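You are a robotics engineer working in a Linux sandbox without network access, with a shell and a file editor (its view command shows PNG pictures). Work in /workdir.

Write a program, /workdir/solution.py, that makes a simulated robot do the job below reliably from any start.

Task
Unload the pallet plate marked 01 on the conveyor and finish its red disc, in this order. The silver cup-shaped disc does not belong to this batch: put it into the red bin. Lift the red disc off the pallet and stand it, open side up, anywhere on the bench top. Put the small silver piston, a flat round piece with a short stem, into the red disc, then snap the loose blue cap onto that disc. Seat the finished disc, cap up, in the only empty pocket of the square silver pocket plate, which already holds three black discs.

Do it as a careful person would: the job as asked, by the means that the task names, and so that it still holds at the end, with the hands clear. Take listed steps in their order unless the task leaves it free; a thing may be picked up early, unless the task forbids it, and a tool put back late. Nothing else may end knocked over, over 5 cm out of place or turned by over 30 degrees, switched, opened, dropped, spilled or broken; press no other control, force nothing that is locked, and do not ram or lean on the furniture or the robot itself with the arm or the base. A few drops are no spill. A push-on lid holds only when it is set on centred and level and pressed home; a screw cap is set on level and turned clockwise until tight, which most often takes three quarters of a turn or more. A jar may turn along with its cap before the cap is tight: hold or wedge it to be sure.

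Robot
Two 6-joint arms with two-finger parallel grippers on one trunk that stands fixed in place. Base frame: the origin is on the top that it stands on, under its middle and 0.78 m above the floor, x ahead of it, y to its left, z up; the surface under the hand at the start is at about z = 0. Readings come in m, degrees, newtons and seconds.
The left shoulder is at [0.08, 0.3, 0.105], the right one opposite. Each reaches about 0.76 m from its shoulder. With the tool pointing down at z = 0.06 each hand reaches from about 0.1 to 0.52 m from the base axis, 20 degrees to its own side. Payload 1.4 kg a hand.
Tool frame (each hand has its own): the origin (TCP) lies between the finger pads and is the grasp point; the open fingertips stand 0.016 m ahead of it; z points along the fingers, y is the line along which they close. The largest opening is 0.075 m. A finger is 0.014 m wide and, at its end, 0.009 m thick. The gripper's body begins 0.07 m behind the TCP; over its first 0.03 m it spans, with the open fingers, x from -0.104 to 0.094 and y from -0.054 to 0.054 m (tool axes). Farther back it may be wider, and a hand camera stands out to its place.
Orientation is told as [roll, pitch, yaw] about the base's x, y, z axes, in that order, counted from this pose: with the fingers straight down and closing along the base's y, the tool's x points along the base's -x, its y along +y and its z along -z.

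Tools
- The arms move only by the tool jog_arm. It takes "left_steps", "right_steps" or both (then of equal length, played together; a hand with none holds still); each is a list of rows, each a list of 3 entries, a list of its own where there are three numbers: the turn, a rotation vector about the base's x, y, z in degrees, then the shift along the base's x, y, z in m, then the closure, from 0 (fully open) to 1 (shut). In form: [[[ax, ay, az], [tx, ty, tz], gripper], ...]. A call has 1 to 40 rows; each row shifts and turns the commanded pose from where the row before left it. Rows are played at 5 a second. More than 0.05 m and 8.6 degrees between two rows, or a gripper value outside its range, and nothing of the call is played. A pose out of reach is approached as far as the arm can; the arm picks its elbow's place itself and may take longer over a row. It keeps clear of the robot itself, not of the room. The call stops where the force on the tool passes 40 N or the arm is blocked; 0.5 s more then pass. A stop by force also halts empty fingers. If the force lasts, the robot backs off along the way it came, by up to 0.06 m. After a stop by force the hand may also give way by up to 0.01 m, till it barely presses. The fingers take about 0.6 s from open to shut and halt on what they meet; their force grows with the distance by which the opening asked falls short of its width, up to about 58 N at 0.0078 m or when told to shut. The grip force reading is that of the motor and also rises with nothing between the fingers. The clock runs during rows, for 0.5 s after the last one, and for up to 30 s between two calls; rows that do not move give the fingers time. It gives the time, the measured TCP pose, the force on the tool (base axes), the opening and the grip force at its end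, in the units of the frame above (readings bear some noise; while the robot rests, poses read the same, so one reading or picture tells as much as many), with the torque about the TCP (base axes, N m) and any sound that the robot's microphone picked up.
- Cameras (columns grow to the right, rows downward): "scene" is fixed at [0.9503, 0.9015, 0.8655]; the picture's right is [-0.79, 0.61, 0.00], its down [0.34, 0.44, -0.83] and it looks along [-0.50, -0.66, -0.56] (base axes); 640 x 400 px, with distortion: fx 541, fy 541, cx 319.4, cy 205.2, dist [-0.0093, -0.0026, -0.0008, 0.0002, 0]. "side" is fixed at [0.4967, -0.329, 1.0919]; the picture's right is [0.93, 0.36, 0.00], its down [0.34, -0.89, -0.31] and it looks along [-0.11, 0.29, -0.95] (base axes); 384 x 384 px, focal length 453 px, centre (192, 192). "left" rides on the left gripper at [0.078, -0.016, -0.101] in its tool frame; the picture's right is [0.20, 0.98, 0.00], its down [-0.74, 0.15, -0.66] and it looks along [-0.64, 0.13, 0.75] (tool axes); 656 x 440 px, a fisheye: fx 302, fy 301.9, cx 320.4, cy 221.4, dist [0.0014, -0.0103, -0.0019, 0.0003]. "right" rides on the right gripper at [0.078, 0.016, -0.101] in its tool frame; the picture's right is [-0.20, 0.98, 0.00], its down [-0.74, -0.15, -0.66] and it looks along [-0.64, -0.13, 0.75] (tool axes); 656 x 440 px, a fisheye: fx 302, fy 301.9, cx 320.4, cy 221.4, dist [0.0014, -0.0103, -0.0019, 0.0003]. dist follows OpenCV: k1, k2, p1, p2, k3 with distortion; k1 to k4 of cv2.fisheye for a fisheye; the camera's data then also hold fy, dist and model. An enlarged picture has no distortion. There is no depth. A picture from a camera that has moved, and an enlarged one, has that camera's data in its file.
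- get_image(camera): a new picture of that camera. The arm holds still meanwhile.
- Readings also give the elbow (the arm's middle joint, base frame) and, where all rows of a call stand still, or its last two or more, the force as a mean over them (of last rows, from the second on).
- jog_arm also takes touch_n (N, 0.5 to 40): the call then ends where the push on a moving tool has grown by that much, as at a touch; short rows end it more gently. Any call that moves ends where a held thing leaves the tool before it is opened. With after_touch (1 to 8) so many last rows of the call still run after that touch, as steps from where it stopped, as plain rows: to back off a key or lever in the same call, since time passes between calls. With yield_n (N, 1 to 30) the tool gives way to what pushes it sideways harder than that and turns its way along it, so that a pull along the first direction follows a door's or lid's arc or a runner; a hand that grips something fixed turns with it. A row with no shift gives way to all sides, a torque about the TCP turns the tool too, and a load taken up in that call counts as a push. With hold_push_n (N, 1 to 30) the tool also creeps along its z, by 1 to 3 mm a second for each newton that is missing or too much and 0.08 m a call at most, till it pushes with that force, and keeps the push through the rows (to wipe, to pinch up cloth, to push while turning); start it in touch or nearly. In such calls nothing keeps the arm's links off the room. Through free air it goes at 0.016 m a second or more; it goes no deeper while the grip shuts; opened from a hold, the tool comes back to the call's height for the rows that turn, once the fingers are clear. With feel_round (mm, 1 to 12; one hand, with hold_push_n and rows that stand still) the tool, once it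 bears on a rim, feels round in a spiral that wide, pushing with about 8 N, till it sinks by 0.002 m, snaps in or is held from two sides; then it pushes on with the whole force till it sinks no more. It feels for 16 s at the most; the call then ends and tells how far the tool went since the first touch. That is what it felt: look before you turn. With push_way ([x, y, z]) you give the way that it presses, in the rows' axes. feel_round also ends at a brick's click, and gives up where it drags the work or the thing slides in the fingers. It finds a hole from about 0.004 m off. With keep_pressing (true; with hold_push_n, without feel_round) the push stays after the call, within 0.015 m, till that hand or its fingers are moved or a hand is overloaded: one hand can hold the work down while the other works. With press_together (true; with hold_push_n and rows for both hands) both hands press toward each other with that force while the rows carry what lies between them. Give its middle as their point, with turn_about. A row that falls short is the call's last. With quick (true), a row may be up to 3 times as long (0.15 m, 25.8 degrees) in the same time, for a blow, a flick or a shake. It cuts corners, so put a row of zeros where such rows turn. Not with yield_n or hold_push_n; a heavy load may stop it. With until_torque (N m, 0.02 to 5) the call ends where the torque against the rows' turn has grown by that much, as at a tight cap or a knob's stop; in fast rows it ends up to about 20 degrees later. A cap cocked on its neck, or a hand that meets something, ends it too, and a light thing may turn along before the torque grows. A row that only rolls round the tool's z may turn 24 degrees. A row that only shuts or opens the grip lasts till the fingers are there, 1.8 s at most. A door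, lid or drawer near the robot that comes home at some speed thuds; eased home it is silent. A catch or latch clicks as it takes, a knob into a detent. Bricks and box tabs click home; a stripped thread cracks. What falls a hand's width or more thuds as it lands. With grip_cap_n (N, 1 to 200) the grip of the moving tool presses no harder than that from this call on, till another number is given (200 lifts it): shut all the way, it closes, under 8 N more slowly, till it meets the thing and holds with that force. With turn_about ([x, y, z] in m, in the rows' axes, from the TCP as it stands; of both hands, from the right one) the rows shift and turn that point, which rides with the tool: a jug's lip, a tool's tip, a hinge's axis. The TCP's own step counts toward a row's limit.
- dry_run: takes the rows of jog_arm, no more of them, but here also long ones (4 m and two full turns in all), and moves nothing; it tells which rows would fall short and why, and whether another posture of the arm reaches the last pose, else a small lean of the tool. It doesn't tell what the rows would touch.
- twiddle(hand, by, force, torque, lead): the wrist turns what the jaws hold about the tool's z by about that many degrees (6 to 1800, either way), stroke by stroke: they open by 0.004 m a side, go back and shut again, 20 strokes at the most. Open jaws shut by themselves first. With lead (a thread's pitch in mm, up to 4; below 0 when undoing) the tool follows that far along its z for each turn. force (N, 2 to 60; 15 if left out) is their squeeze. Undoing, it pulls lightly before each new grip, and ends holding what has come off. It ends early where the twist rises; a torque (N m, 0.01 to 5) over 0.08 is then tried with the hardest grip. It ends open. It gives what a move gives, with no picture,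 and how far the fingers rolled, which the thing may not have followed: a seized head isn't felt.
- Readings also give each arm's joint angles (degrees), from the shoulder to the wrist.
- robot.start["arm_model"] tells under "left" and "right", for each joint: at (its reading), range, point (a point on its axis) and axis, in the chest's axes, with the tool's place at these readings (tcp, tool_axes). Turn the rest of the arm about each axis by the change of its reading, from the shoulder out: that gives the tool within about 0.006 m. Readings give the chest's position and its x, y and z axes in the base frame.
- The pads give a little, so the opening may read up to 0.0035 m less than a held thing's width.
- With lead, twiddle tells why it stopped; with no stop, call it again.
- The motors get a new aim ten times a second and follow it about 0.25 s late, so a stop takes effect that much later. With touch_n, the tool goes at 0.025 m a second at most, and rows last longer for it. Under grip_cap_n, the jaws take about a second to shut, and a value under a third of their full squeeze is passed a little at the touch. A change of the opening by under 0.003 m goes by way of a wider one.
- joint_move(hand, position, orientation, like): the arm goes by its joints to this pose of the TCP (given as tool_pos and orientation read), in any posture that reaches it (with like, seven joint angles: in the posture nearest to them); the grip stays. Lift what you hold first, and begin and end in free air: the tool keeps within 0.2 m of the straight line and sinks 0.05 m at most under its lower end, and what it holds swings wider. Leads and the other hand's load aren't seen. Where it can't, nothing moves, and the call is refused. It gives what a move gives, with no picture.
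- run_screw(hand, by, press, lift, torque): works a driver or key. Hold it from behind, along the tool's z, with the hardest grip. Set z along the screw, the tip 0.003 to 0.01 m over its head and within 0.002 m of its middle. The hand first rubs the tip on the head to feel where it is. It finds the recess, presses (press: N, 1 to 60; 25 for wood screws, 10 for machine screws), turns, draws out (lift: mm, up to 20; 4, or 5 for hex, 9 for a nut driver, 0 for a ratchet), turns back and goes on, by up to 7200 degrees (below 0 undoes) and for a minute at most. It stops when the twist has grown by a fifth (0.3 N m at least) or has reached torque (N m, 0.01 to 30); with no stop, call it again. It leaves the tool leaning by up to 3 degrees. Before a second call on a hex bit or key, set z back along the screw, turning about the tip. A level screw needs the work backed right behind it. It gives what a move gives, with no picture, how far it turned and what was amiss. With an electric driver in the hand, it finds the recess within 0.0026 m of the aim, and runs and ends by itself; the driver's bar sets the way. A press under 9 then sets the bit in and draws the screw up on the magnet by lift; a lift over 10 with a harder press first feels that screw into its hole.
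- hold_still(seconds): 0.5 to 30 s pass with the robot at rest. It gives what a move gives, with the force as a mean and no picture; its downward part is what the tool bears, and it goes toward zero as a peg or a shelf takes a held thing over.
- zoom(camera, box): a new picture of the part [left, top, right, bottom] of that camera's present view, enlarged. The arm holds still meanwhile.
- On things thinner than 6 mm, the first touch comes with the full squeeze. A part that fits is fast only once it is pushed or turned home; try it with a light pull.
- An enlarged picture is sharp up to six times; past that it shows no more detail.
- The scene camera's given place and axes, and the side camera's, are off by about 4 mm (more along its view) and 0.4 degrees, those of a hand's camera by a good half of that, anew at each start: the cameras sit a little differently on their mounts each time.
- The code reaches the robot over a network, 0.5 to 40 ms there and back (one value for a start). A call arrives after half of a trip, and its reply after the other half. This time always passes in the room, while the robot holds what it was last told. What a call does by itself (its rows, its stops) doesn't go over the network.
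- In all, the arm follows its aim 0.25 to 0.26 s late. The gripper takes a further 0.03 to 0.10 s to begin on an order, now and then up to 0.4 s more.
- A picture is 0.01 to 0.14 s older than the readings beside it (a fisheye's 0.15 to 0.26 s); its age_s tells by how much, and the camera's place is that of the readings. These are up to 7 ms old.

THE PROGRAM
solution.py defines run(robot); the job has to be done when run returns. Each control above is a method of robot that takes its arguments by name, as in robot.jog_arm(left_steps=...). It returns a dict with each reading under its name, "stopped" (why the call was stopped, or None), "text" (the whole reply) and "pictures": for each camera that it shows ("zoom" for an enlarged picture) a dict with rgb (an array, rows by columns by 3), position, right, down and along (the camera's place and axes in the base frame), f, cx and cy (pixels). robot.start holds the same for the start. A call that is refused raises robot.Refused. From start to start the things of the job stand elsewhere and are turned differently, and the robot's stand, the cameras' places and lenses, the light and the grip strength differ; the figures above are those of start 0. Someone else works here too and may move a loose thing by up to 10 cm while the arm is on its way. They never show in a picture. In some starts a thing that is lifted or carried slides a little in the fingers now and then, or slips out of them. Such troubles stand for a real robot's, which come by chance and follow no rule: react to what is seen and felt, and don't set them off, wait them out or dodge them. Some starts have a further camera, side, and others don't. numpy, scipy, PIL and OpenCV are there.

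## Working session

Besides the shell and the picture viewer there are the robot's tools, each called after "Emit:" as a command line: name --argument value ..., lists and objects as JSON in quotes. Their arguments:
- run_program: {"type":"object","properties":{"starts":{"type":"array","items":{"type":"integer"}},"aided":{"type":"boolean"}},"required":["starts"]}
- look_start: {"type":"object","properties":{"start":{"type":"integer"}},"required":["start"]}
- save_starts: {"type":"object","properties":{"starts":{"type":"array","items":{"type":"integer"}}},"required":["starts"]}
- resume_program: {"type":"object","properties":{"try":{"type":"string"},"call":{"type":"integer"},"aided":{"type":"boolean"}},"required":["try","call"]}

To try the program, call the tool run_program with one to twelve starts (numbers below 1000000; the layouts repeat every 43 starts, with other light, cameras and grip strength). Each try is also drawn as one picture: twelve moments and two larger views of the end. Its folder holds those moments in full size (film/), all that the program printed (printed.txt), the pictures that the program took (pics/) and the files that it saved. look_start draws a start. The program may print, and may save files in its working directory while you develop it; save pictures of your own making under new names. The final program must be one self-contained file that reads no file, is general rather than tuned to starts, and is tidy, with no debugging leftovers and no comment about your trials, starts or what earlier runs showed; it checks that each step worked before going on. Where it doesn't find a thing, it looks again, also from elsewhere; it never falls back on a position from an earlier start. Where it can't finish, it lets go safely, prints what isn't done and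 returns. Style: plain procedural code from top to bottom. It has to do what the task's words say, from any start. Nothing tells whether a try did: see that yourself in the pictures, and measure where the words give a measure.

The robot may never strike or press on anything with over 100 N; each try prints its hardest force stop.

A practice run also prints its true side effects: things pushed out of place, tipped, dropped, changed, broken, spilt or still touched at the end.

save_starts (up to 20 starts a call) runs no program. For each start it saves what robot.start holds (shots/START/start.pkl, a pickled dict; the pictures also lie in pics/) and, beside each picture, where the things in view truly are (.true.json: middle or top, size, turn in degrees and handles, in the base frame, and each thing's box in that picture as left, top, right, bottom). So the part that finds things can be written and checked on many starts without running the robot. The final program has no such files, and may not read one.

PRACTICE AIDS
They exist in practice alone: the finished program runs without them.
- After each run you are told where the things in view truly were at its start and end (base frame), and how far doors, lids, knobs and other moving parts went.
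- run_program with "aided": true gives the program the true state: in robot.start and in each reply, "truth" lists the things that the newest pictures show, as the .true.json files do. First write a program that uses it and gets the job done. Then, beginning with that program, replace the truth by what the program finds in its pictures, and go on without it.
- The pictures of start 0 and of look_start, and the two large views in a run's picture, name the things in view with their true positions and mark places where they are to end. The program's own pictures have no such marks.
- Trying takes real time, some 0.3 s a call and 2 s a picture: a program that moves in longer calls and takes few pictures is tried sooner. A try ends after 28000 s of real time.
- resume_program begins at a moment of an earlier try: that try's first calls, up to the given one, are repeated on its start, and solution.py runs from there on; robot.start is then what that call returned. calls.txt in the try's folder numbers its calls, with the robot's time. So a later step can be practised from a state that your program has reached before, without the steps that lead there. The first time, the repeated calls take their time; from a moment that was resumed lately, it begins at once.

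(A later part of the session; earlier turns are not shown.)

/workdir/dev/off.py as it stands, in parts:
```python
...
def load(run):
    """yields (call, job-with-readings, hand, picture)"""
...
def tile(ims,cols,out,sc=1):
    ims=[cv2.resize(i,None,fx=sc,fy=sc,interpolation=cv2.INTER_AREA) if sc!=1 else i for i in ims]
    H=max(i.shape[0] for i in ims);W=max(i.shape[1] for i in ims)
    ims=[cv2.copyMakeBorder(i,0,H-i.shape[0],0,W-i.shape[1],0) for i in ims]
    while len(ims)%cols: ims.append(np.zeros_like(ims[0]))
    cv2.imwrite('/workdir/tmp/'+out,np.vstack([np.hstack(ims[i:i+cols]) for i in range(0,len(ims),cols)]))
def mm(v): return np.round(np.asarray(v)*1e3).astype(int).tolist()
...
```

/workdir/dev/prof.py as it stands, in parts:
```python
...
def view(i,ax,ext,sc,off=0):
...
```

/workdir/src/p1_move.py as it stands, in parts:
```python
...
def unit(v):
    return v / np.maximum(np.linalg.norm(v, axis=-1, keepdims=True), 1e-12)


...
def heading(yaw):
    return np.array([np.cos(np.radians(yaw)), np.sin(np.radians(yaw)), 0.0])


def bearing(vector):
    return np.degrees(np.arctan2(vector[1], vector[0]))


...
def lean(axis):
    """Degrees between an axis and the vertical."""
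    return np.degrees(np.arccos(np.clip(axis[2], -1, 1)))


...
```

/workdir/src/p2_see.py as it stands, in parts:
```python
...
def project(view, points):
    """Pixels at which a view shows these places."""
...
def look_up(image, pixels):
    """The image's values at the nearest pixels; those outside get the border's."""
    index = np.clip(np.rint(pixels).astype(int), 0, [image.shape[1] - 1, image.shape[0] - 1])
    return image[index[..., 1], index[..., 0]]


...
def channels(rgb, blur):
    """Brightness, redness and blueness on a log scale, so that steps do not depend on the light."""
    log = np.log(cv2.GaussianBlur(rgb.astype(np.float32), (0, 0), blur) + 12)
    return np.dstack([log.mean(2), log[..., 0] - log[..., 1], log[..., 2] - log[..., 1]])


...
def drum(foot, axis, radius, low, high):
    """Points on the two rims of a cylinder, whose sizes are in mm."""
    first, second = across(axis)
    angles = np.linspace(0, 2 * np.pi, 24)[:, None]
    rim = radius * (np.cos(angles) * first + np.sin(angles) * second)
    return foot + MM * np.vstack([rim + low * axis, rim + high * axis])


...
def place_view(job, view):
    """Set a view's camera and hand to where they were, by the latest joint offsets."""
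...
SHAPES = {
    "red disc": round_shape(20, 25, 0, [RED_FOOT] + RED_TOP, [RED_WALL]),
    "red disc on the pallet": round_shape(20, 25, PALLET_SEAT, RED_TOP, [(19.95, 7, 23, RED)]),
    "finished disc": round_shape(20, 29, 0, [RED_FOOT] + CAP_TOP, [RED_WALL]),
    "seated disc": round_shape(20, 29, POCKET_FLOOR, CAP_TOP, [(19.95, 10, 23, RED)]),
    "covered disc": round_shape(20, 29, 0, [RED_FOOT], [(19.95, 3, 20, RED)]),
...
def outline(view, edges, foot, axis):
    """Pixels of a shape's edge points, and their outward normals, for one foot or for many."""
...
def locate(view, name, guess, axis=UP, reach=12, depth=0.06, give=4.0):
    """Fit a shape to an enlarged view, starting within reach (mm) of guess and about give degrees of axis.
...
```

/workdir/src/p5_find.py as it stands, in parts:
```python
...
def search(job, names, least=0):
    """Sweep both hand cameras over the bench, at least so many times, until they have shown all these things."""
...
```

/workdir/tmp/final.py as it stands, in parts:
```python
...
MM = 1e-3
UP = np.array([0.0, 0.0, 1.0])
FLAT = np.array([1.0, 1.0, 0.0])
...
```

```bash
cd /workdir; for f in runs/0{36,37,38,39,4,5}*/out.txt; do awk -v f=$f '/tip_piston_in sunk/{s=$NF} /opened/{if($3>0.001) print f, s, $0}' $f; done; sed -n '/^426 =====/,$p' runs/050_start112/out.txt | grep -v "^[0-9]* *->" | cut -c1-170 | awk 'NR>8' | head -64
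```

```text
436    fit r finished disc 0.971 [144.6, -135.1, -0.2] ax [0.2, 0.3] d [0.6, 1.3, -6.0] err [-8, 5, 0] 0
438 plan right 10 [0, 0] 0.161 0.037 
441    fit r finished disc 0.978 [144.7, -136.7, -0.1] ax [0.1, 0.4] d [-0.4, -2.3, -0.1] err [-8, 3, 0] 0
445 gripped finished disc 0.039 [3.4, 0.0, 28.5]
448 plan right 10 [0] 0.124 0.094 
449       # stopped in row 12 (right hand): the held thing left the tool; the commanded pose is now the measured one
450 confirm right pocket [335.5, 47.4, 7.8] [(0.76, [335.0, 50.0, 8.0])]
451    fit r pocket 0.86 [336.0, 49.9, 10.4] ax [1.5, -1.1] d [0.6, -0.0, 2.4] err [-11, 9, 2] None
451    empty [-0.13, -0.0, 0.01]
452 spot [196.0, -8.0, 0.0]
453 LOST finished disc 0.0
453 ===== seat_disc
455 confirm left finished disc None [(0.92, [252.0, -28.0, -4.0])]
456    fit l finished disc 0.087 [233.1, 4.6, 48.3] ax [-2.2, -0.1] d [-18.5, 32.8, 52.4] err [-35, 17, 52] 89
458 confirm right finished disc None []
460 confirm left finished disc None [(0.22, [255.0, -61.0, -39.0])]
461    fit l finished disc 0.225 [249.9, -23.0, -4.0] ax [-2.4, -18.3] d [-5.5, 37.6, 35.1] err [-18, -11, 0] 89
463 confirm right finished disc None [(0.45, [273.0, 21.0, -27.0])]
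464    fit r finished disc 0.261 [286.8, 36.1, -51.2] ax [-1.3, 6.5] d [14.0, 15.5, -23.7] err [19, 48, -47] 89
467 confirm left finished disc None []
468 confirm right finished disc None [(0.0, [259.0, -4.0, 0.0])]
469    fit r finished disc 0.126 [244.5, -23.5, 30.9] ax [-0.7, 4.2] d [-14.5, -19.4, 30.9] err [-24, -11, 35] 89
470    fit r tipped finished disc 0.778 [284.3, 7.9, 5.5] ax [-57.0, 0.6] d [25.3, 11.9, 5.5] err [16, 20, 10] 89
470    face False 84.451
474 confirm left finished disc [269.9, 8.0, 0.0] [(0.7, [240.0, -15.0, 11.0])]
475    fit l finished disc 0.225 [260.3, -15.5, -10.4] ax [-2.5, -7.1] d [20.1, -0.2, -21.9] err [-8, -4, -6] 89
477    fit l finished disc 0.181 [258.7, -15.3, -9.6] ax [-1.5, 7.0] d [-11.2, -23.3, -9.6] err [-9, -3, -6] 89
480 confirm left finished disc None [(0.92, [252.0, -28.0, -4.0])]
481    fit l finished disc 0.094 [234.2, 4.4, 47.6] ax [-7.7, -0.4] d [-17.5, 32.3, 51.5] err [-34, 16, 52] 89
483 confirm right finished disc None []
485 confirm left finished disc None [(0.23, [255.0, -60.0, -38.0])]
486    fit l finished disc 0.196 [260.9, -57.8, -35.3] ax [-2.5, -11.6] d [5.8, 2.2, 3.0] err [-7, -46, -31] 89
488 confirm right finished disc None [(0.38, [274.0, 24.0, -31.0])]
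489    fit r finished disc 0.181 [286.7, 36.7, -50.4] ax [-1.6, 5.1] d [12.7, 12.5, -19.2] err [19, 49, -46] 89
492 confirm left finished disc None []
493 confirm right finished disc None [(0.0, [259.0, -4.0, 0.0])]
494    fit r finished disc 0.143 [244.8, -23.9, 30.4] ax [-0.3, 4.1] d [-13.9, -20.1, 30.4] err [-23, -12, 34] 89
495    fit r tipped finished disc 0.778 [285.1, 7.6, 4.7] ax [-57.0, 0.6] d [26.4, 11.5, 4.7] err [17, 20, 9] 89
495    face False 84.483
499 confirm left finished disc [270.6, 7.8, 0.0] [(0.7, [241.0, -15.0, 11.0])]
500    fit l finished disc 0.225 [259.8, -15.4, -10.0] ax [-2.4, -7.1] d [19.1, -0.1, -21.4] err [-8, -3, -6] 89
502    fit l finished disc 0.0 [253.0, 26.2, -1.6] ax [0.0, 0.0] d [-17.6, 18.4, -1.6] err [-15, 38, 2] 89
505 confirm left finished disc None [(0.89, [253.0, -29.0, -5.0])]
506    fit l finished disc 0.145 [276.8, -61.8, -45.3] ax [-13.3, -8.1] d [24.3, -32.5, -39.8] err [9, -50, -41] 89
508 confirm right finished disc None []
510 confirm left finished disc None [(0.22, [256.0, -60.0, -39.0])]
511    fit l finished disc 0.21 [249.9, -22.2, -2.5] ax [-1.8, -16.1] d [-5.9, 37.9, 36.4] err [-18, -10, 2] 89
513 confirm right finished disc None [(0.38, [273.0, 24.0, -31.0])]
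514    fit r finished disc 0.225 [285.9, 37.1, -51.7] ax [-0.9, 5.6] d [12.5, 12.7, -20.5] err [18, 49, -48] 89
517 confirm left finished disc None []
518 confirm right finished disc None [(0.0, [258.0, -4.0, 0.0])]
519    fit r finished disc 0.143 [244.4, -24.0, 30.8] ax [0.1, 4.5] d [-14.1, -20.4, 30.8] err [-24, -12, 35] 89
520    fit r tipped finished disc 0.76 [284.9, 8.1, 4.6] ax [-57.0, 0.6] d [26.4, 11.8, 4.6] err [17, 20, 9] 89
520    face False 84.336
524 confirm left finished disc [270.5, 8.3, 0.0] [(0.69, [240.0, -15.0, 12.0])]
525    fit l finished disc 0.181 [258.6, -14.7, -9.0] ax [-1.9, 6.0] d [18.5, 0.8, -20.7] err [-9, -3, -5] 89
527    fit l finished disc 0.341 [261.5, -14.1, -7.6] ax [-26.8, -0.6] d [-9.0, -22.4, -7.6] err [-6, -2, -4] 89
530 confirm left finished disc None [(0.87, [253.0, -30.0, -6.0])]
531    fit l finished disc 0.072 [208.8, 40.7, 95.1] ax [-3.9, -0.5] d [-44.1, 70.4, 101.4] err [-59, 53, 99] 89
533 confirm right finished disc None []
535 confirm left finished disc None [(0.22, [256.0, -60.0, -39.0])]
536    fit l finished disc 0.196 [253.7, -32.3, -13.0] ax [-3.8, -17.2] d [-2.2, 27.4, 26.3] err [-14, -20, -9] 89
538 confirm right finished disc None [(0.41, [273.0, 23.0, -30.0])]
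539    fit r finished disc 0.21 [286.4, 36.8, -50.5] ax [-2.6, 5.7] d [13.2, 14.2, -21.0] err [18, 49, -47] 89
```

```bash
cd /workdir; python dev/ov.py 050_start112 457,462,465,470,476,478 3 0.55; sed -n '/^727 =====/,$p' runs/050_start112/out.txt | grep -E "tipped|face|turn|gripped|set down" | cut -c1-170
```

```text
6
763    fit l tipped finished disc 0.873 [264.3, -29.0, 18.6] ax [-56.8, 7.1] d [15.4, -1.2, 17.6] err [-4, -17, 23] 89
763    face False 88.426
770    fit l tipped finished disc 0.923 [266.5, -19.4, 19.4] ax [-56.7, 8.1] d [19.8, -1.5, 9.1] err [-1, -7, 23] 89
770    face False 89.982
771 turn ('left', 35, np.float64(-25.0), np.float64(-8.101234536253541), np.float64(-0.49000609471187906))
774    fit l tipped finished disc 0.789 [267.1, -18.8, 19.5] ax [-56.6, 8.8] d [14.9, -1.4, 19.5] err [-1, -7, 23] 89
774    face False 88.571
777 gripped finished disc 0.038 [10.8, 0.0, 25.7]
792 set down [160.6, 113.0, -4.6]
819 gripped finished disc 0.039 [4.1, 0.0, 28.6]
```

View /workdir/tmp/a.png

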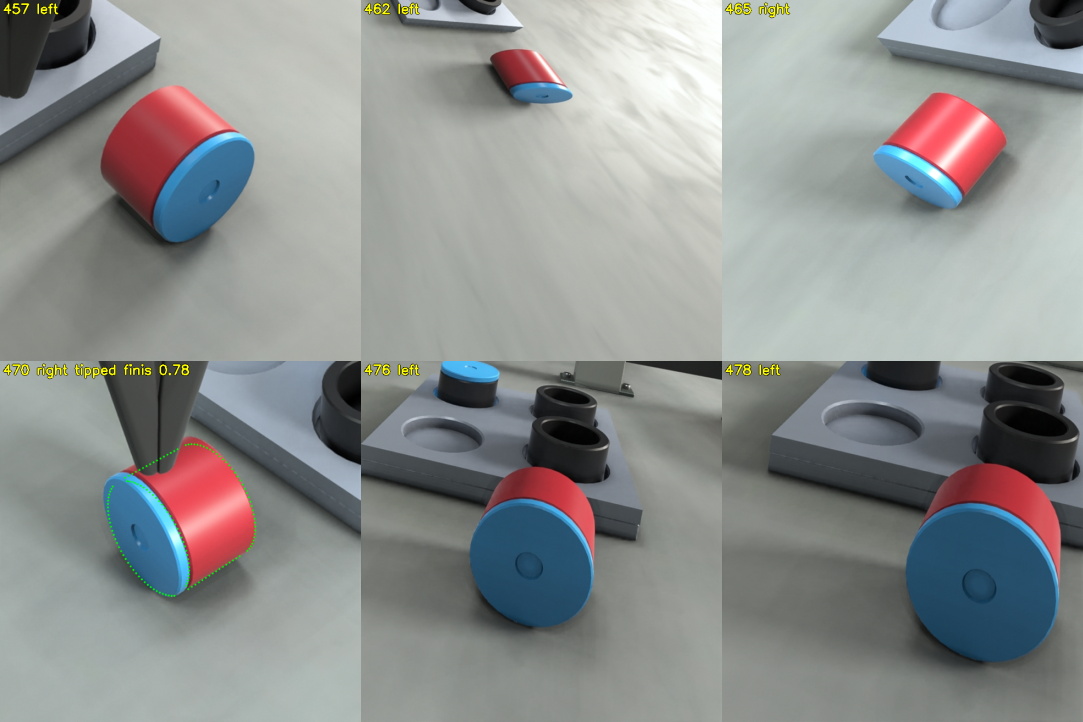

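```bash
cd /workdir; grep -E "offset" runs/050_start112/out.txt | awk '$1<454' | tail -1; grep -B1 -E "offset" runs/050_start112/out.txt | grep -A1 "fit l" | grep offset | awk '$1<454' | tail -2;  grep -B1 -E "offset" runs/050_start112/out.txt | grep -A1 "fit l" | grep offset | awk '$1>454' | tail -1; cat > tmp/t.py <<'EOF'
exec(open('dev/off.py').read())
job,V,L,EX=load('runs/050_start112')
import re
T=open('runs/050_start112/out.txt').read().split('\n')
for a,b in zip(T,T[1:]):
    m=re.search(r'fit (\w) ',a); n=re.search(r'offset (\[.*\])',b)
    if m and n and int(a.split()[0])<454: job.offset['left' if m.group(1)=='l' else 'right']=np.array(eval(n.group(1)))
G={457:[252,-28,-4],462:[255,-61,-39],465:[273,21,-27],470:[259,-4,0],476:[240,-15,11],478:[270,8,0]}
name='finished disc'; shape=SHAPES['tipped '+name]
for v in V:
    if v.call in G:
        place_view(job,v); guess=np.array(G[v.call])*MM; print(v.call,v.hand,mm(v.eye))
        for axis in [UP]+[heading(bearing(v.eye-guess)+t) for t in range(-75,76,30)]:
            foot=guess+.017*UP-MM*shape.height/2*axis
            f=locate(v,'tipped '+name,foot,axis,reach=14,depth=.09,give=15); mid=f.foot+MM*shape.height/2*f.axis
            print('    %.2f'%f.fit,mm(mid),round(lean(f.axis)),round(bearing(f.axis)),round(bearing(axis)))
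EOF
python tmp/t.py
```

```text
451      -> [336.7, 50.6, 8.6] offset [0.0, 0.9, 0.0, 1.8, -1.9, -2.7, 0.9]
20      -> [548.1, -76.4, 149.5] offset [0.0, 0.5, 0.0, 0.1, 3.1, -2.0, 1.8]
42      -> [238.7, -226.1, 0.9] offset [0.0, 0.5, 0.0, 0.2, 3.1, -1.8, 1.9]
816      -> [167.1, 99.3, -0.0] offset [0.0, 0.6, 0.0, -0.0, 2.7, -1.2, 2.3]
457 left [118, 192, 279]
    0.25 [259, -33, 4] 8 34 0
    0.24 [250, -16, 22] 88 47 46
    0.33 [277, -58, -18] 90 81 76
    0.31 [245, -17, 28] 89 103 106
    0.33 [271, -54, -25] 89 136 136
    0.82 [250, -26, 19] 88 172 166
    0.31 [267, -42, -9] 91 -168 -164
462 left [175, 264, 280]
    0.30 [258, -51, -19] 5 121 0
    0.14 [264, -60, -36] 91 28 29
    0.25 [266, -89, -50] 86 62 59
    0.34 [253, -43, -6] 87 92 89
    0.23 [268, -85, -58] 92 121 119
    0.28 [264, -81, -49] 88 150 149
    0.44 [266, -74, -32] 92 179 179
465 right [161, -235, 280]
    0.37 [282, 27, -35] 7 112 0
    0.44 [281, 25, -23] 91 171 171
    0.23 [281, 34, -43] 92 -156 -159
    0.26 [284, 33, -42] 93 -129 -129
    0.39 [271, 11, -5] 94 -102 -99
    0.24 [281, 34, -45] 88 -67 -69
    0.27 [287, 29, -35] 89 -34 -39
470 right [104, -188, 277]
    0.35 [245, -21, 49] 5 -171 0
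    0.31 [277, 7, -7] 89 157 155
    0.74 [270, 8, 6] 84 179 -175
    0.26 [281, 14, -15] 89 -147 -145
    0.39 [255, -8, 34] 87 -115 -115
    0.37 [280, 16, -19] 90 -84 -85
    0.21 [280, 9, -17] 90 -57 -55
476 left [96, -6, 123]
    0.42 [250, -18, 24] 10 161 0
    0.27 [232, -14, 34] 90 100 101
    0.21 [252, -15, 11] 92 130 131
    0.45 [249, -20, 23] 88 166 161
    0.32 [245, -19, 13] 88 -167 -169
    0.25 [224, -23, 36] 89 -138 -139
    0.30 [246, -19, 23] 86 -111 -109
478 left [96, -6, 123]
    0.35 [261, 18, 33] 3 -51 0
    0.18 [274, -5, 13] 90 105 110
    0.21 [282, 11, 27] 92 142 140
    0.25 [288, 18, 15] 88 172 170
    0.21 [287, 21, 18] 93 -159 -160
    0.25 [280, 20, 22] 92 -131 -130
    0.20 [277, 13, 6] 92 -99 -100
```

```bash
cd /workdir; cat > dev/tipset.py <<'EOF'
exec(open('dev/off.py').read())
import re
out=[]
for run in sorted(glob.glob('runs/0[345]*')):
    try: T=open(run+'/out.txt').read().split('\n')
    except Exception: continue
    bad=[l for l in T if re.search(r'fit \w (tipped )?(silver|red|finished) disc [01]',l) and re.search(r'\] (8\d|9\d|17\d|180)$',l)]
    if not bad: continue
    try: job,V,L,EX=load(run)
    except Exception as e: print(run,e); continue
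    name=re.search(r'(silver|red|finished) disc',bad[0]).group(0); n0=0
    for v in V:
        if v.fisheye is not None or not v.truth: continue
        for a,b in zip(T,T[1:]):
            m=re.search(r'fit (\w) ',a); n=re.search(r'offset (\[.*\])',b)
            if m and n and int(a.split()[0])<v.call: job.offset['left' if m.group(1)=='l' else 'right']=np.array(eval(n.group(1)))
        place_view(job,v)
        for t in v.truth:
            if t['name']=='disc' and t.get('tilt',0)>60:
                c=np.array(t['centre']); px=project(v,c); size=np.array(v.rgb.shape[1::-1])
                if np.all(np.abs(px-size/2)<size*.3) and (c-v.eye)@v.axes[:,2]>0:
                    out.append((run,v.call,name,t['tilt'],c,v)); n0+=1
    print(run,name,n0)
keepn={}
sel=[]
for o in out:
    k=(o[0],tuple(np.round(o[5].eye*50)),tuple(np.round(o[5].axes[:,2]*25)))
    if k not in keepn: keepn[k]=1; sel.append(o)
pickle.dump(sel,open('tmp/tipset.pkl','wb')); print(len(out),len(sel))
EOF
python dev/tipset.py
```

```text
runs/030_start20 'NoneType' object is not subscriptable
runs/033_start11 'NoneType' object is not subscriptable
runs/033_start16 'NoneType' object is not subscriptable
runs/049_start105 silver disc 4
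runs/050_start112 finished disc 129
133 19[ WARN:0@0.452] global loadsave.cpp:275 findDecoder imread_('runs/030_start20/pics/000_left.png'): can't open/read file: check file path/integrity
[ WARN:0@0.480] global loadsave.cpp:275 findDecoder imread_('runs/033_start11/pics/000_left.png'): can't open/read file: check file path/integrity
[ WARN:0@0.489] global loadsave.cpp:275 findDecoder imread_('runs/033_start16/pics/000_left.png'): can't open/read file: check file path/integrity
```

```bash
cd /workdir; cat src/s1.py; ls dev; df -h /workdir | tail -1; cat > tmp/t.py <<'EOF'
exec(open('dev/off.py').read())
S=pickle.load(open('tmp/tipset.pkl','rb'))
def old(view,name,guess):
    shape=SHAPES['tipped '+name]; fits=[]
    for axis in [UP] + [heading(bearing(view.eye - guess) + turn) for turn in range(-75, 76, 30)]:
        foot = guess + 0.017 * UP - MM * shape.height / 2 * axis
        fit = locate(view, "tipped " + name, foot, axis, reach=14, depth=0.09, give=15)
        fit.middle = fit.foot + MM * shape.height / 2 * fit.axis
        if abs(lean(fit.axis) - lean(axis)) < 8 and abs(fit.middle[2] - 0.017) < 0.016: fits.append(fit)
    return max(fits, key=lambda fit: fit.fit, default=None)
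def new(view,name,guess):
    shape=SHAPES['tipped '+name]; half=MM*shape.height/2
    middle=guess+.017*UP; middle=view.eye+(middle-view.eye)*(view.eye[2]-.018)/(view.eye[2]-middle[2])
    fits=[locate(view,'tipped '+name,middle-half*axis,axis,reach=22,depth=.09,give=15) for axis in [UP]+[heading(bearing(view.eye-guess)+turn) for turn in range(-82,83,15)]]
    fits=sorted(fits,key=lambda f:-f.fit)[:3]
    for _ in range(2):
        fits+=[locate(view,'tipped '+name,f.foot,f.axis,reach=4,depth=.06,give=15) for f in fits[-3:]]
    for f in fits: f.middle=f.foot+half*f.axis
    fits=[f for f in fits if min(lean(f.axis),abs(lean(f.axis)-90))<9 and abs(f.middle[2]-.017)<.016]
    return max(fits, key=lambda fit: fit.fit, default=None)
ims=[]
for run,call,name,tilt,c,v in S:
    look=v.axes[:,2]; d=np.linalg.norm(c-v.eye)
    if call in(457,462,465,470,476,478): guess=np.array({457:[252,-28,-4],462:[255,-61,-39],465:[273,21,-27],470:[259,-4,0],476:[240,-15,11],478:[270,8,0]}[call])*MM
    else: guess=(v.eye-look*(v.eye[2]-.017)/look[2])*FLAT
    r=[]
    for f in (old,new):
        t=time.time(); b=f(v,name,guess); r.append('%s %.1fs'%('%.2f %s %d %d'%(b.fit,mm(b.middle-c),lean(b.axis),bearing(b.axis)) if b else None,time.time()-t))
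    print(run[-3:],call,v.hand[0],'%.2f'%d,mm(guess-c),'|',' | '.join(r))
    im=np.ascontiguousarray(v.rgb[:,:,::-1])
    if b:
        for p in outline(v,SHAPES['tipped '+name].edges,b.foot,b.axis)[0]: cv2.circle(im,(int(p[0]),int(p[1])),2,(0,255,0),-1)
    im=np.ascontiguousarray(im[::-1,::-1]); cv2.putText(im,str(call),(5,40),0,1.4,(0,255,255),3); ims.append(im)
tile(ims,5,'a.png',.35)
EOF
python tmp/t.py
```

```text
def run(robot):
    job=new_job(robot)
    rows={}
    for h in HANDS:
        set_opening(job,h,0)
        p,R=pose(job,h); yaw=bearing(p-arm_base(job,h))
        rows[h]=swing_rows(job,h,*station(job,h,yaw),.03)
    play(job,rows)
    for l,r in ((-25,-15),(-60,-55),(15,25),(45,60)):
        play(job,{'left':swing_rows(job,'left',*station(job,'left',l),.03),'right':swing_rows(job,'right',*station(job,'right',r),.03)})
        for h in HANDS:
            if (h,l)!=('left',45): robot.get_image(camera=h)
cal.py
cal2.py
calls.py
cat.py
final.py
h.py
kin.py
lay.py
lint.py
mont.py
o.sh
off.py
ov.py
prof.py
refit.py
see.py
sub.py
sum.py
t1.py
t10.py
t11.py
t12.py
t13.py
t14.py
t15.py
t2.py
t3.py
t4.py
t5.py
t6.py
t7.py
t8.py
t9.py
tipset.py
unwrap.py
vis.py
x1.py
x10.py
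x11.py
x12.py
x13.py
x14.py
x2.py
x3.py
x4.py
x5.py
x6.py
x7.py
x8.py
x9.py
xlib.py
/dev/vda        252G  5.1G   77G   7% /
105 67 r 0.49 [-196, 100, -13] | None 3.8s | 0.00 [-232, 81, 19] 0 0 7.1s
105 72 r 0.20 [-445, -951, -13] | 0.00 [-449, -977, -10] 0 0 25.1s | 0.00 [-427, -946, 18] 0 0 77.8s
105 76 r 0.18 [857, 64, -13] | 0.00 [765, 58, 0] 0 0 3.8s | 0.00 [754, 57, -6] 0 0 6.8s
105 80 r 0.15 [538, 46, -13] | 0.00 [558, 40, -10] 0 0 4.7s | None 10.1s
112 456 l 0.36 [113, -64, -20] | 0.00 [90, -30, 13] 0 0 3.5s | 0.00 [73, -42, 11] 0 0 6.8s
112 464 r 0.36 [253, -124, -20] | 0.00 [213, -133, 12] 0 0 4.0s | 0.00 [207, -133, 7] 0 0 7.4s
112 469 r 0.35 [67, 108, -20] | None 4.4s | None 8.0s
112 475 l 0.20 [1145, 176, -20] | 0.00 [1025, 174, 8] 0 0 3.7s | 0.00 [1013, 179, 9] 0 0 6.8s
112 489 r 0.36 [255, -123, -20] | 0.00 [215, -132, 12] 0 0 4.0s | 0.00 [209, -132, 7] 0 0 6.6s
112 532 l 0.36 [118, -64, -20] | 0.00 [94, -30, 13] 0 0 3.7s | 0.00 [93, -24, 9] 0 0 6.5s
112 662 l 0.21 [307, -9, -20] | 0.00 [261, -9, -3] 0 0 3.5s | 0.00 [256, -9, -9] 0 0 6.4s
112 668 l 0.36 [117, -66, -20] | 0.00 [84, -42, 13] 0 0 3.6s | 0.00 [76, -46, 12] 0 0 6.9s
112 718 r 0.35 [77, 112, -20] | None 3.7s | None 7.6s
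112 748 r 0.35 [59, 54, -20] | None 4.8s | None 7.8s
112 753 r 0.35 [73, 37, -20] | 0.00 [43, 18, 13] 90 148 4.1s | 0.00 [46, 42, 4] 0 0 9.1s
112 757 l 0.37 [214, 70, -20] | 0.00 [175, 85, 12] 0 0 4.4s | 0.00 [170, 85, 8] 0 0 7.3s
112 762 l 0.38 [-78, -163, -20] | 0.00 [-89, -124, 12] 0 0 3.7s | 0.00 [-90, -118, 7] 0 0 6.6s
112 769 l 0.20 [192, -12, -20] | 0.00 [157, -12, 0] 0 0 3.8s | 0.00 [152, -12, -6] 0 0 6.9s
112 774 l 0.17 [236, -5, -20] | 0.00 [199, -10, -4] 0 0 3.7s | 0.28 [191, -17, -8] 96 97 10.1s
```

```bash
cd /workdir; sed -i 's/tuple(np.round(o\[5\].axes\[:,2\]\*25)))/tuple(np.round(o[5].centre\/60)))/' dev/tipset.py; python dev/tipset.py 2>/dev/null | tail -1; python - <<'EOF'
s=open('/workdir/tmp/t.py').read()
s=s.replace("look=v.axes[:,2];","look=v.axes@np.r_[(np.array(v.rgb.shape[1::-1])/2-v.centre)/v.focal,1];")
open('/workdir/tmp/t.py','w').write(s)
EOF
python tmp/t.py
```

```text
133 27
105 67 r 0.49 [19, 17, -13] | 0.54 [11, 25, -8] 0 131 6.4s | 0.77 [-7, 21, 3] 1 2 11.5s
105 72 r 0.20 [-16, 0, -13] | 0.86 [-8, 11, 3] 1 130 6.0s | 0.90 [-8, 11, 3] 1 130 12.2s
105 76 r 0.18 [-29, 8, -13] | 0.80 [-7, 8, 2] 1 168 5.8s | 0.79 [-8, 8, 2] 1 46 11.8s
105 80 r 0.15 [-31, 4, -13] | 0.70 [-11, 9, 2] 1 52 6.0s | 0.88 [-7, 9, 1] 1 165 11.8s
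112 456 l 0.36 [-24, -10, -20] | 0.48 [-17, -16, -3] 86 166 6.4s | 0.89 [-19, -13, 1] 89 172 12.3s
112 464 r 0.36 [-21, 11, -20] | 0.87 [-6, 7, -3] 90 174 5.5s | 0.37 [1, 20, -17] 88 -178 12.1s
112 469 r 0.35 [-12, 4, -20] | 0.72 [2, 19, -14] 84 179 6.1s | 0.75 [2, 19, -14] 84 179 12.7s
112 475 l 0.20 [-19, -8, -20] | 0.47 [-18, -7, 3] 88 166 5.9s | 0.94 [-16, -7, 2] 84 172 12.4s
112 476 l 0.20 [-28, -3, -9] | 0.45 [-19, -8, 3] 88 166 5.5s | 0.91 [-15, -7, 1] 89 172 10.3s
112 477 l 0.20 [-16, 18, -20] | 0.25 [-27, 3, 8] 90 -164 5.3s | 0.94 [-16, -7, 2] 84 172 10.5s
112 478 l 0.20 [2, 20, -20] | 0.35 [-7, 30, 13] 2 -50 5.1s | 0.29 [7, 33, 4] 92 -138 10.7s
112 501 l 0.20 [-6, -9, -20] | 0.46 [-19, -8, 4] 87 165 5.2s | 0.95 [-16, -7, 2] 84 172 10.6s
112 525 l 0.20 [-21, -8, -20] | 0.45 [-20, -8, 5] 88 165 5.2s | 0.97 [-16, -7, 3] 84 172 9.5s
112 556 l 0.36 [-23, -8, -20] | 0.46 [-16, -15, -3] 86 166 4.9s | 0.90 [-19, -12, 1] 89 172 10.1s
112 662 l 0.21 [-25, -6, -20] | 0.93 [-16, -9, 1] 90 171 5.1s | 0.93 [-16, -9, 1] 90 171 9.5s
112 663 l 0.21 [-26, -6, -20] | 0.82 [-16, -9, 1] 87 171 4.8s | 0.91 [-16, -9, 1] 90 171 11.1s
112 665 l 0.21 [-29, -11, -20] | 0.71 [-16, -9, 1] 88 170 5.9s | 0.92 [-16, -9, 1] 90 171 12.8s
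112 668 l 0.36 [-23, -9, -20] | 0.46 [-16, -16, -3] 86 166 7.1s | 0.91 [-19, -13, 1] 89 172 14.0s
112 718 r 0.35 [-13, 5, -20] | 0.72 [2, 19, -14] 84 179 6.6s | 0.96 [-6, 11, 0] 89 175 13.1s
112 748 r 0.35 [-19, 12, -20] | 0.40 [-6, 11, -1] 87 -177 7.1s | 0.98 [-5, 10, -1] 90 174 14.8s
112 753 r 0.35 [-11, 10, -20] | 0.38 [-2, 14, -7] 88 -179 7.3s | 0.97 [-7, 9, -1] 90 174 14.4s
112 757 l 0.37 [-33, -8, -20] | 0.39 [-19, -12, -2] 90 94 6.7s | 0.91 [-20, -10, 0] 88 172 13.8s
112 762 l 0.38 [-19, -7, -20] | 0.87 [-20, -17, 0] 88 172 6.3s | 0.88 [-20, -17, 0] 88 172 12.5s
112 763 l 0.38 [-16, -9, -20] | 0.88 [-20, -17, 0] 88 172 6.5s | 0.89 [-20, -17, 0] 88 172 13.5s
112 769 l 0.20 [-25, -4, -20] | 0.92 [-15, -8, 1] 89 171 7.0s | 0.94 [-15, -8, 1] 89 171 12.9s
112 770 l 0.20 [-27, -3, -20] | 0.92 [-15, -8, 1] 89 171 7.2s | 0.92 [-15, -8, 1] 90 171 13.2s
112 774 l 0.17 [-31, -5, -20] | 0.81 [-15, -7, 2] 88 171 7.2s | 0.92 [-15, -8, 1] 90 171 14.1s
```

```bash
cd /workdir; cat > tmp/t2.py <<'EOF'
exec(open('dev/off.py').read())
import re
def shade(view,middle):
    image=channels(view.rgb,1.5)
    face=look_up(image,project(view,drum(middle,unit(view.eye-middle),11,0,0)))
    return np.median(face,0)-np.median(image[view.usable>0],0), np.median(face,0)-np.percentile(image[view.usable>0],75,axis=0)
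for run in ['050_start119','049_start105','048_start126','050_start112','045_start66','045_start67','044_start65']:
    run='runs/'+run
    try: job,V,L,EX=load(run)
    except Exception as e: print(run,'x'); continue
    for v in V:
        for c,tag,e in EX:
            if c==v.call and tag=='fit' and e['name'] in('silver disc',) and e['fit']>.45 and 'held' not in e['label']:
                m=v.eye+v.axes@(e['foot']+.0125*e['axis']); a,b=shade(v,m)
                print(run[-3:],c,e['label'],'%.2f'%e['fit'],mm(m),a.round(2),b.round(2))
EOF
python tmp/t2.py 2>/dev/null
```

```text
119 35 silver disc 0.52 [527, -63, -106] [-0.43  0.    0.02] [-0.47  0.    0.01]
119 44 silver disc 0.54 [410, -251, -21] [-1.44  0.01  0.06] [-1.48  0.01  0.06]
119 61 silver disc 0.86 [514, -73, 20] [-0.04 -0.01  0.  ] [-0.16 -0.01 -0.  ]
119 68 silver disc 0.80 [511, -69, 21] [-0.21 -0.01  0.  ] [-0.34 -0.02 -0.  ]
119 72 silver disc 0.72 [515, -71, 19] [-0.18 -0.01  0.  ] [-0.33 -0.01 -0.01]
119 80 silver disc 0.64 [520, -74, 13] [ 0.02 -0.01 -0.  ] [-0.21 -0.02 -0.01]
119 84 silver disc 0.88 [515, -72, 19] [-0.16 -0.01  0.  ] [-0.34 -0.02 -0.01]
119 94 silver disc 0.88 [515, -69, 16] [-0.07 -0.    0.01] [-0.17 -0.01  0.01]
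119 98 silver disc 0.86 [513, -69, 20] [-0.03 -0.01  0.  ] [-0.19 -0.02 -0.  ]
119 102 silver disc 0.75 [513, -70, 19] [ 0.02 -0.01  0.  ] [-0.15 -0.02 -0.01]
105 39 silver disc 0.57 [248, -197, -5] [-0.52 -0.15  0.1 ] [-0.63 -0.16  0.1 ]
105 46 silver disc 0.51 [368, -136, -23] [-1.56 -0.01  0.08] [-1.69 -0.02  0.08]
105 48 silver disc 0.61 [475, -171, -54] [-1.59 -0.01  0.09] [-1.68 -0.02  0.02]
105 67 silver disc 0.78 [523, -39, 31] [-0.08 -0.01  0.  ] [-0.16 -0.01  0.  ]
105 72 silver disc 0.90 [526, -77, 16] [-0.04 -0.    0.01] [-0.13 -0.01  0.01]
105 76 silver disc 0.80 [521, -81, 23] [-0.13 -0.01  0.  ] [-0.19 -0.02 -0.  ]
105 80 silver disc 0.78 [520, -79, 21] [-0.09 -0.01  0.01] [-0.14 -0.01  0.  ]
126 42 silver disc 0.49 [282, -21, -115] [-0.36  0.01  0.01] [-0.38  0.    0.  ]
126 54 silver disc 0.84 [394, -136, 21] [-0.26 -0.01  0.01] [-0.4  -0.01  0.  ]
126 59 silver disc 0.80 [392, -137, 13] [-0.18  0.    0.02] [-0.35 -0.01  0.02]
126 63 silver disc 0.75 [389, -138, 14] [-0.18 -0.01  0.01] [-0.4  -0.02  0.  ]
112 42 silver disc 0.78 [255, -242, 34] [-0.54 -0.04  0.01] [-0.66 -0.04  0.01]
112 49 silver disc 0.73 [265, -226, 18] [-0.57 -0.   -0.  ] [-0.61 -0.01 -0.  ]
112 53 silver disc 0.81 [263, -214, 19] [-0.55 -0.    0.01] [-0.6  -0.01  0.  ]
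t66 42 silver disc 0.74 [549, -122, 13] [-0.21 -0.01 -0.  ] [-0.24 -0.02 -0.01]
t66 51 silver disc 0.90 [550, -110, 26] [-0.19 -0.01 -0.  ] [-0.25 -0.02 -0.01]
t66 55 silver disc 0.93 [548, -112, 24] [-0.14 -0.01  0.  ] [-0.18 -0.01 -0.  ]
t67 42 silver disc 0.50 [480, -175, 35] [ 0.07 -0.01  0.  ] [-0.17 -0.45 -0.  ]
t67 43 silver disc 0.74 [476, -177, 36] [ 0.08 -0.01  0.  ] [-0.17 -0.43 -0.  ]
t67 48 silver disc 0.89 [459, -139, 22] [-0.49 -0.01  0.02] [-0.53 -0.02  0.02]
t67 52 silver disc 0.93 [454, -143, 22] [-0.48 -0.    0.01] [-0.52 -0.01  0.01]
t65 39 silver disc 0.56 [313, -130, -8] [-0.34 -0.15  0.1 ] [-0.39 -0.15  0.1 ]
t65 48 silver disc 0.84 [281, -91, 13] [-0.43 -0.02 -0.  ] [-0.47 -0.02 -0.  ]
t65 54 silver disc 0.84 [264, -86, 7] [-0.46 -0.    0.  ] [-0.55 -0.   -0.  ]
t65 58 silver disc 0.91 [266, -86, 9] [-0.49 -0.   -0.  ] [-0.53 -0.   -0.01]
```

```bash
cd /workdir; wc -l src/*.py; cat src/p5_find.py; cat tmp/t.py
```

```text
   47 src/dbg.py
   80 src/p0_head.py
  254 src/p1_move.py
  339 src/p2_see.py
  141 src/p3_spot.py
  199 src/p4_plan.py
  180 src/p5_find.py
  249 src/p6_hand.py
  257 src/p7_steps.py
   49 src/p9_job.py
   12 src/s1.py
 1807 total


# ------------------------------------------------------------------ finding

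def measure(job, hand, name, guess, reach=12, depth=0.06):
    """The foot of a thing that stands upright near guess, from an enlarged picture; None where it does not."""
    shape = SHAPES[name]
    view = close_view(job, hand, guess + MM * shape.height / 2 * UP, MM * (shape.radius + reach + 12))
    return view and measure_in(job, view, name, guess, reach, depth)


def measure_in(job, view, name, guess, reach=12, depth=0.06):
    shape = SHAPES[name]
    if job.held and job.held.hand == view.hand:
        hide_held(job, view)
    form = "piston from above" if name == "piston" and lean(unit(view.eye - guess)) < 25 else name
    flat = form in ("pocket", "piston from above")
    sighting = locate(view, form, guess, reach=reach, depth=depth, give=1 if flat else 4)
    sight_line = sighting.foot - view.eye
    if 0.4 < sighting.fit < 0.9 and not flat:
        slope = np.clip((shape.level - sighting.foot[2]) / apart(sight_line, STILL), -0.18, 0.18)
        again = locate(view, name, sighting.foot, unit(UP + slope * unit(sight_line * FLAT)), reach=4, depth=0.03)
        sighting = max(sighting, again, key=lambda one: one.fit)
    show(view, name, sighting, guess)
    if not plausible(job, view, name, sighting):
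        return None
    if flat:
        # A soft rim tells its distance poorly, so its known height counts too: the more, the steeper the view.
        look = unit(sight_line)
        sighting.foot += look * look[2] * (shape.level - sighting.foot[2]) / (look[2] ** 2 + 0.25)
    elif not propped(job, view, name, sighting):
        axis_noise = 4.0 if name in ("piston", "covered disc") else 0.7 if sighting.fit > 0.9 else 2.0
        calibrate(job, view, sighting, shape.level, axis_noise)
    job.places[name], job.close = sighting.foot, view
    job.tipped.pop(name, None)
    say('     ->', sighting.foot, 'offset', job.offset[view.hand].round(1).tolist())
    return sighting.foot


def propped(job, view, name, sighting):
    """Whether a disc has come down on something low, as only a hand that has seen the bench's level can tell."""
    return (name in ("silver disc", "red disc", "finished disc") and job.calibrations[view.hand] > 1
            and sighting.fit > 0.78 and lean(sighting.axis) < 20 and OFF_BENCH < sighting.foot[2] < 0.03)


def plausible(job, view, name, sighting):
    """Whether a fit is good, upright, at the right height, and not that of a thing with a like outline."""
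    shape, sight_line = SHAPES[name], sighting.foot - view.eye
    height = view.eye[2] + sight_line @ sighting.axis - shape.level
    upright = lean(sighting.axis) < (9 if job.calibrations[view.hand] else 13)
    standing = upright and abs(height) < 0.009 + 0.035 * np.linalg.norm(sight_line)
    if sighting.fit < LEAST_FIT.get(name, 0.72) or not (standing or propped(job, view, name, sighting)):
        return False
    if name == "cap":
        return abs(height) < 0.015
    if name == "pocket":
        return shows_empty(view, sighting.foot)
    if name == "seated disc":
        low, high = (redness(view, sighting.foot, [20], [level], range(150, 211, 10)) for level in (1.5, 14))
        say('   seated', low, high, height * 1e3, lean(sighting.axis))
        return lean(sighting.axis) < 4.5 and (low < 0.6 * high or height < 0.003)
    if name == "red disc":
        return not shows_base(view, sighting.foot, sighting.axis, shape.height)
    if name == "silver disc on the pallet":
        return abs(apart(sighting.foot, job.places["red disc on the pallet"]) - SEAT_PITCH) < 0.01
    return True


def measure_tipped(job, hand, name, guess):
    """The place under the middle of a disc that lies on its side or its open end; its axis goes into job.tipped."""
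    shape = SHAPES["tipped " + name]
    view = close_view(job, hand, guess + 0.017 * UP, 0.048)
    if not view:
        return None
    fits = []
    for axis in [UP] + [heading(bearing(view.eye - guess) + turn) for turn in range(-75, 76, 30)]:
        foot = guess + 0.017 * UP - MM * shape.height / 2 * axis
        fit = locate(view, "tipped " + name, foot, axis, reach=14, depth=0.09, give=15)
        fit.middle = fit.foot + MM * shape.height / 2 * fit.axis
        if abs(lean(fit.axis) - lean(axis)) < 8 and abs(fit.middle[2] - 0.017) < 0.016:
            fits.append(fit)
    best = max(fits, key=lambda fit: fit.fit, default=None)
    if not best or best.fit < 0.65:
        return None
    show(view, "tipped " + name, best, guess, name)
    reversed_end = shows_base(view, best.foot, best.axis, shape.height)
    say('   face', reversed_end, lean(best.axis))
    if lean(best.axis) < 45 and (not reversed_end or name == "silver disc"):
        return measure_in(job, view, name, best.foot, reach=4, depth=0.03)
    job.tipped[name] = -best.axis if reversed_end else best.axis
    job.places[name] = best.middle * FLAT
    return job.places[name]


def confirm(job, view, name, near=None):
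    """Measure what the wide view just taken seems to show, if so asked only near a place; tells whether it is the thing."""
    seen = places(job, view, name)
    if near is not None:
        seen = sorted(((score - 2 * apart(place, near), place) for score, place in seen if apart(place, near) < 0.16),
                      key=lambda entry: -entry[0])
    elif name == "pocket":
        seen = [(score, place) for score, place in seen if among_black_discs(view, place)]
    say('confirm', view.hand, name, near, [(round(float(s), 2), (1e3 * p).round().tolist()) for s, p in seen])
    if name == "bin":
        job.places.update((name, place) for _, place in seen[:1])
        return bool(seen)
    for place, reach in [(place, 8) for _, place in seen[:2]] + [(near, 24)] * (near is not None):
        if measure(job, view.hand, name, place, reach, depth=0.12) is not None:
            return True
        if "tipped " + name in SHAPES and not job.held and measure_tipped(job, view.hand, name, place) is not None:
            return True
    return False


def search(job, names, least=0):
    """Sweep both hand cameras over the bench, at least so many times, until they have shown all these things."""
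    for hand in HANDS:
        back_out(job, hand)
        set_opening(job, hand, 0)
    for name in names:
        job.places.pop(name, None)
    for count, (*bearings, tilt) in enumerate(SWEEPS, 1):
        play(job, {hand: route_rows(job, hand, *station(job, hand, yaw, tilt=tilt)) for hand, yaw in zip(HANDS, bearings)})
        for hand in HANDS:
            view = wide_view(job, hand)
            for name in names:
                if name not in job.places:
                    confirm(job, view, name)
        if count >= least and all(name in job.places for name in names):
            return True
    return False


def sight(job, hand, name, axes):
    """Hover over a thing's last place, take a fresh look round, and measure the thing; it is forgotten if it is not near."""
    guess = job.places.pop(name)
    lookout, arm = (hover_over(guess, axes), axes), guess - arm_base(job, hand)
    if guess[2] > HOVER:
        lookout = station(job, hand, bearing(arm), min(0.44, apart(arm, STILL) - 0.1), 0.29, 43)
    if not travel(job, hand, *lookout):
        shun(job, hand, guess, axes, 3)
        return False
    view = wide_view(job, hand)
    if name == "silver disc on the pallet":
        confirm(job, view, "red disc on the pallet", job.places["red disc on the pallet"])
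    found = confirm(job, view, name, guess)
    if not found:
        shun(job, hand, guess, axes)
    return found


def find(job, name, grip, hands=HANDS, onward=(), tilts=ALL_TILTS):
    """Find and measure a thing, upright, with the hand that suits it best; returns that hand's plan, or None."""
    radius, looked = CLEARED.get(name, 0.03), None
    for _ in range(12):
        if name not in job.places and not search(job, [name]):
            return None
        if name in job.tipped:
            if not turn_over(job, name):
                return None
            looked = None
            continue
        stops = [(job.places[name], radius + 0.015 * (looked is None)), *onward]
        plan = choose(job, hands, stops, grip, tilts, looked or job.busy)
        if not plan or plan.hand == looked:
            return plan
        looked = plan.hand if sight(job, plan.hand, name, plan.axes[0]) else None
    return None


def find_pallet(job):
    """Measure both discs on the pallet; they also tell where the pallet and the conveyor are in the way."""
    plan = find(job, "red disc on the pallet", DISC_GRIP)
    if not plan or not confirm(job, job.views[-1], "silver disc on the pallet"):
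        return False
    red, silver = job.places["red disc on the pallet"], job.places["silver disc on the pallet"]
    # The conveyor runs across in front of the robot; two seats this close tell its skew only to a few degrees.
    skew = bearing(red - silver) % 180 - 90
    job.pallet = SimpleNamespace(origin=(red + silver) / 2 * FLAT, axes=rotation(UP * np.radians(skew - np.clip(skew, -4, 4))))
    return True
exec(open('dev/off.py').read())
S=pickle.load(open('tmp/tipset.pkl','rb'))
def old(view,name,guess):
    shape=SHAPES['tipped '+name]; fits=[]
    for axis in [UP] + [heading(bearing(view.eye - guess) + turn) for turn in range(-75, 76, 30)]:
        foot = guess + 0.017 * UP - MM * shape.height / 2 * axis
        fit = locate(view, "tipped " + name, foot, axis, reach=14, depth=0.09, give=15)
        fit.middle = fit.foot + MM * shape.height / 2 * fit.axis
        if abs(lean(fit.axis) - lean(axis)) < 8 and abs(fit.middle[2] - 0.017) < 0.016: fits.append(fit)
    return max(fits, key=lambda fit: fit.fit, default=None)
def new(view,name,guess):
    shape=SHAPES['tipped '+name]; half=MM*shape.height/2
    middle=guess+.017*UP; middle=view.eye+(middle-view.eye)*(view.eye[2]-.018)/(view.eye[2]-middle[2])
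    fits=[locate(view,'tipped '+name,middle-half*axis,axis,reach=22,depth=.09,give=15) for axis in [UP]+[heading(bearing(view.eye-guess)+turn) for turn in range(-82,83,15)]]
    fits=sorted(fits,key=lambda f:-f.fit)[:3]
    for _ in range(2):
        fits+=[locate(view,'tipped '+name,f.foot,f.axis,reach=4,depth=.06,give=15) for f in fits[-3:]]
    for f in fits: f.middle=f.foot+half*f.axis
    fits=[f for f in fits if min(lean(f.axis),abs(lean(f.axis)-90))<9 and abs(f.middle[2]-.017)<.016]
    return max(fits, key=lambda fit: fit.fit, default=None)
ims=[]
for run,call,name,tilt,c,v in S:
    look=v.axes@np.r_[(np.array(v.rgb.shape[1::-1])/2-v.centre)/v.focal,1]; d=np.linalg.norm(c-v.eye)
    if call in(457,462,465,470,476,478): guess=np.array({457:[252,-28,-4],462:[255,-61,-39],465:[273,21,-27],470:[259,-4,0],476:[240,-15,11],478:[270,8,0]}[call])*MM
    else: guess=(v.eye-look*(v.eye[2]-.017)/look[2])*FLAT
    r=[]
    for f in (old,new):
        t=time.time(); b=f(v,name,guess); r.append('%s %.1fs'%('%.2f %s %d %d'%(b.fit,mm(b.middle-c),lean(b.axis),bearing(b.axis)) if b else None,time.time()-t))
    print(run[-3:],call,v.hand[0],'%.2f'%d,mm(guess-c),'|',' | '.join(r))
    im=np.ascontiguousarray(v.rgb[:,:,::-1])
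    if b:
        for p in outline(v,SHAPES['tipped '+name].edges,b.foot,b.axis)[0]: cv2.circle(im,(int(p[0]),int(p[1])),2,(0,255,0),-1)
    im=np.ascontiguousarray(im[::-1,::-1]); cv2.putText(im,str(call),(5,40),0,1.4,(0,255,255),3); ims.append(im)
tile(ims,5,'a.png',.35)
```

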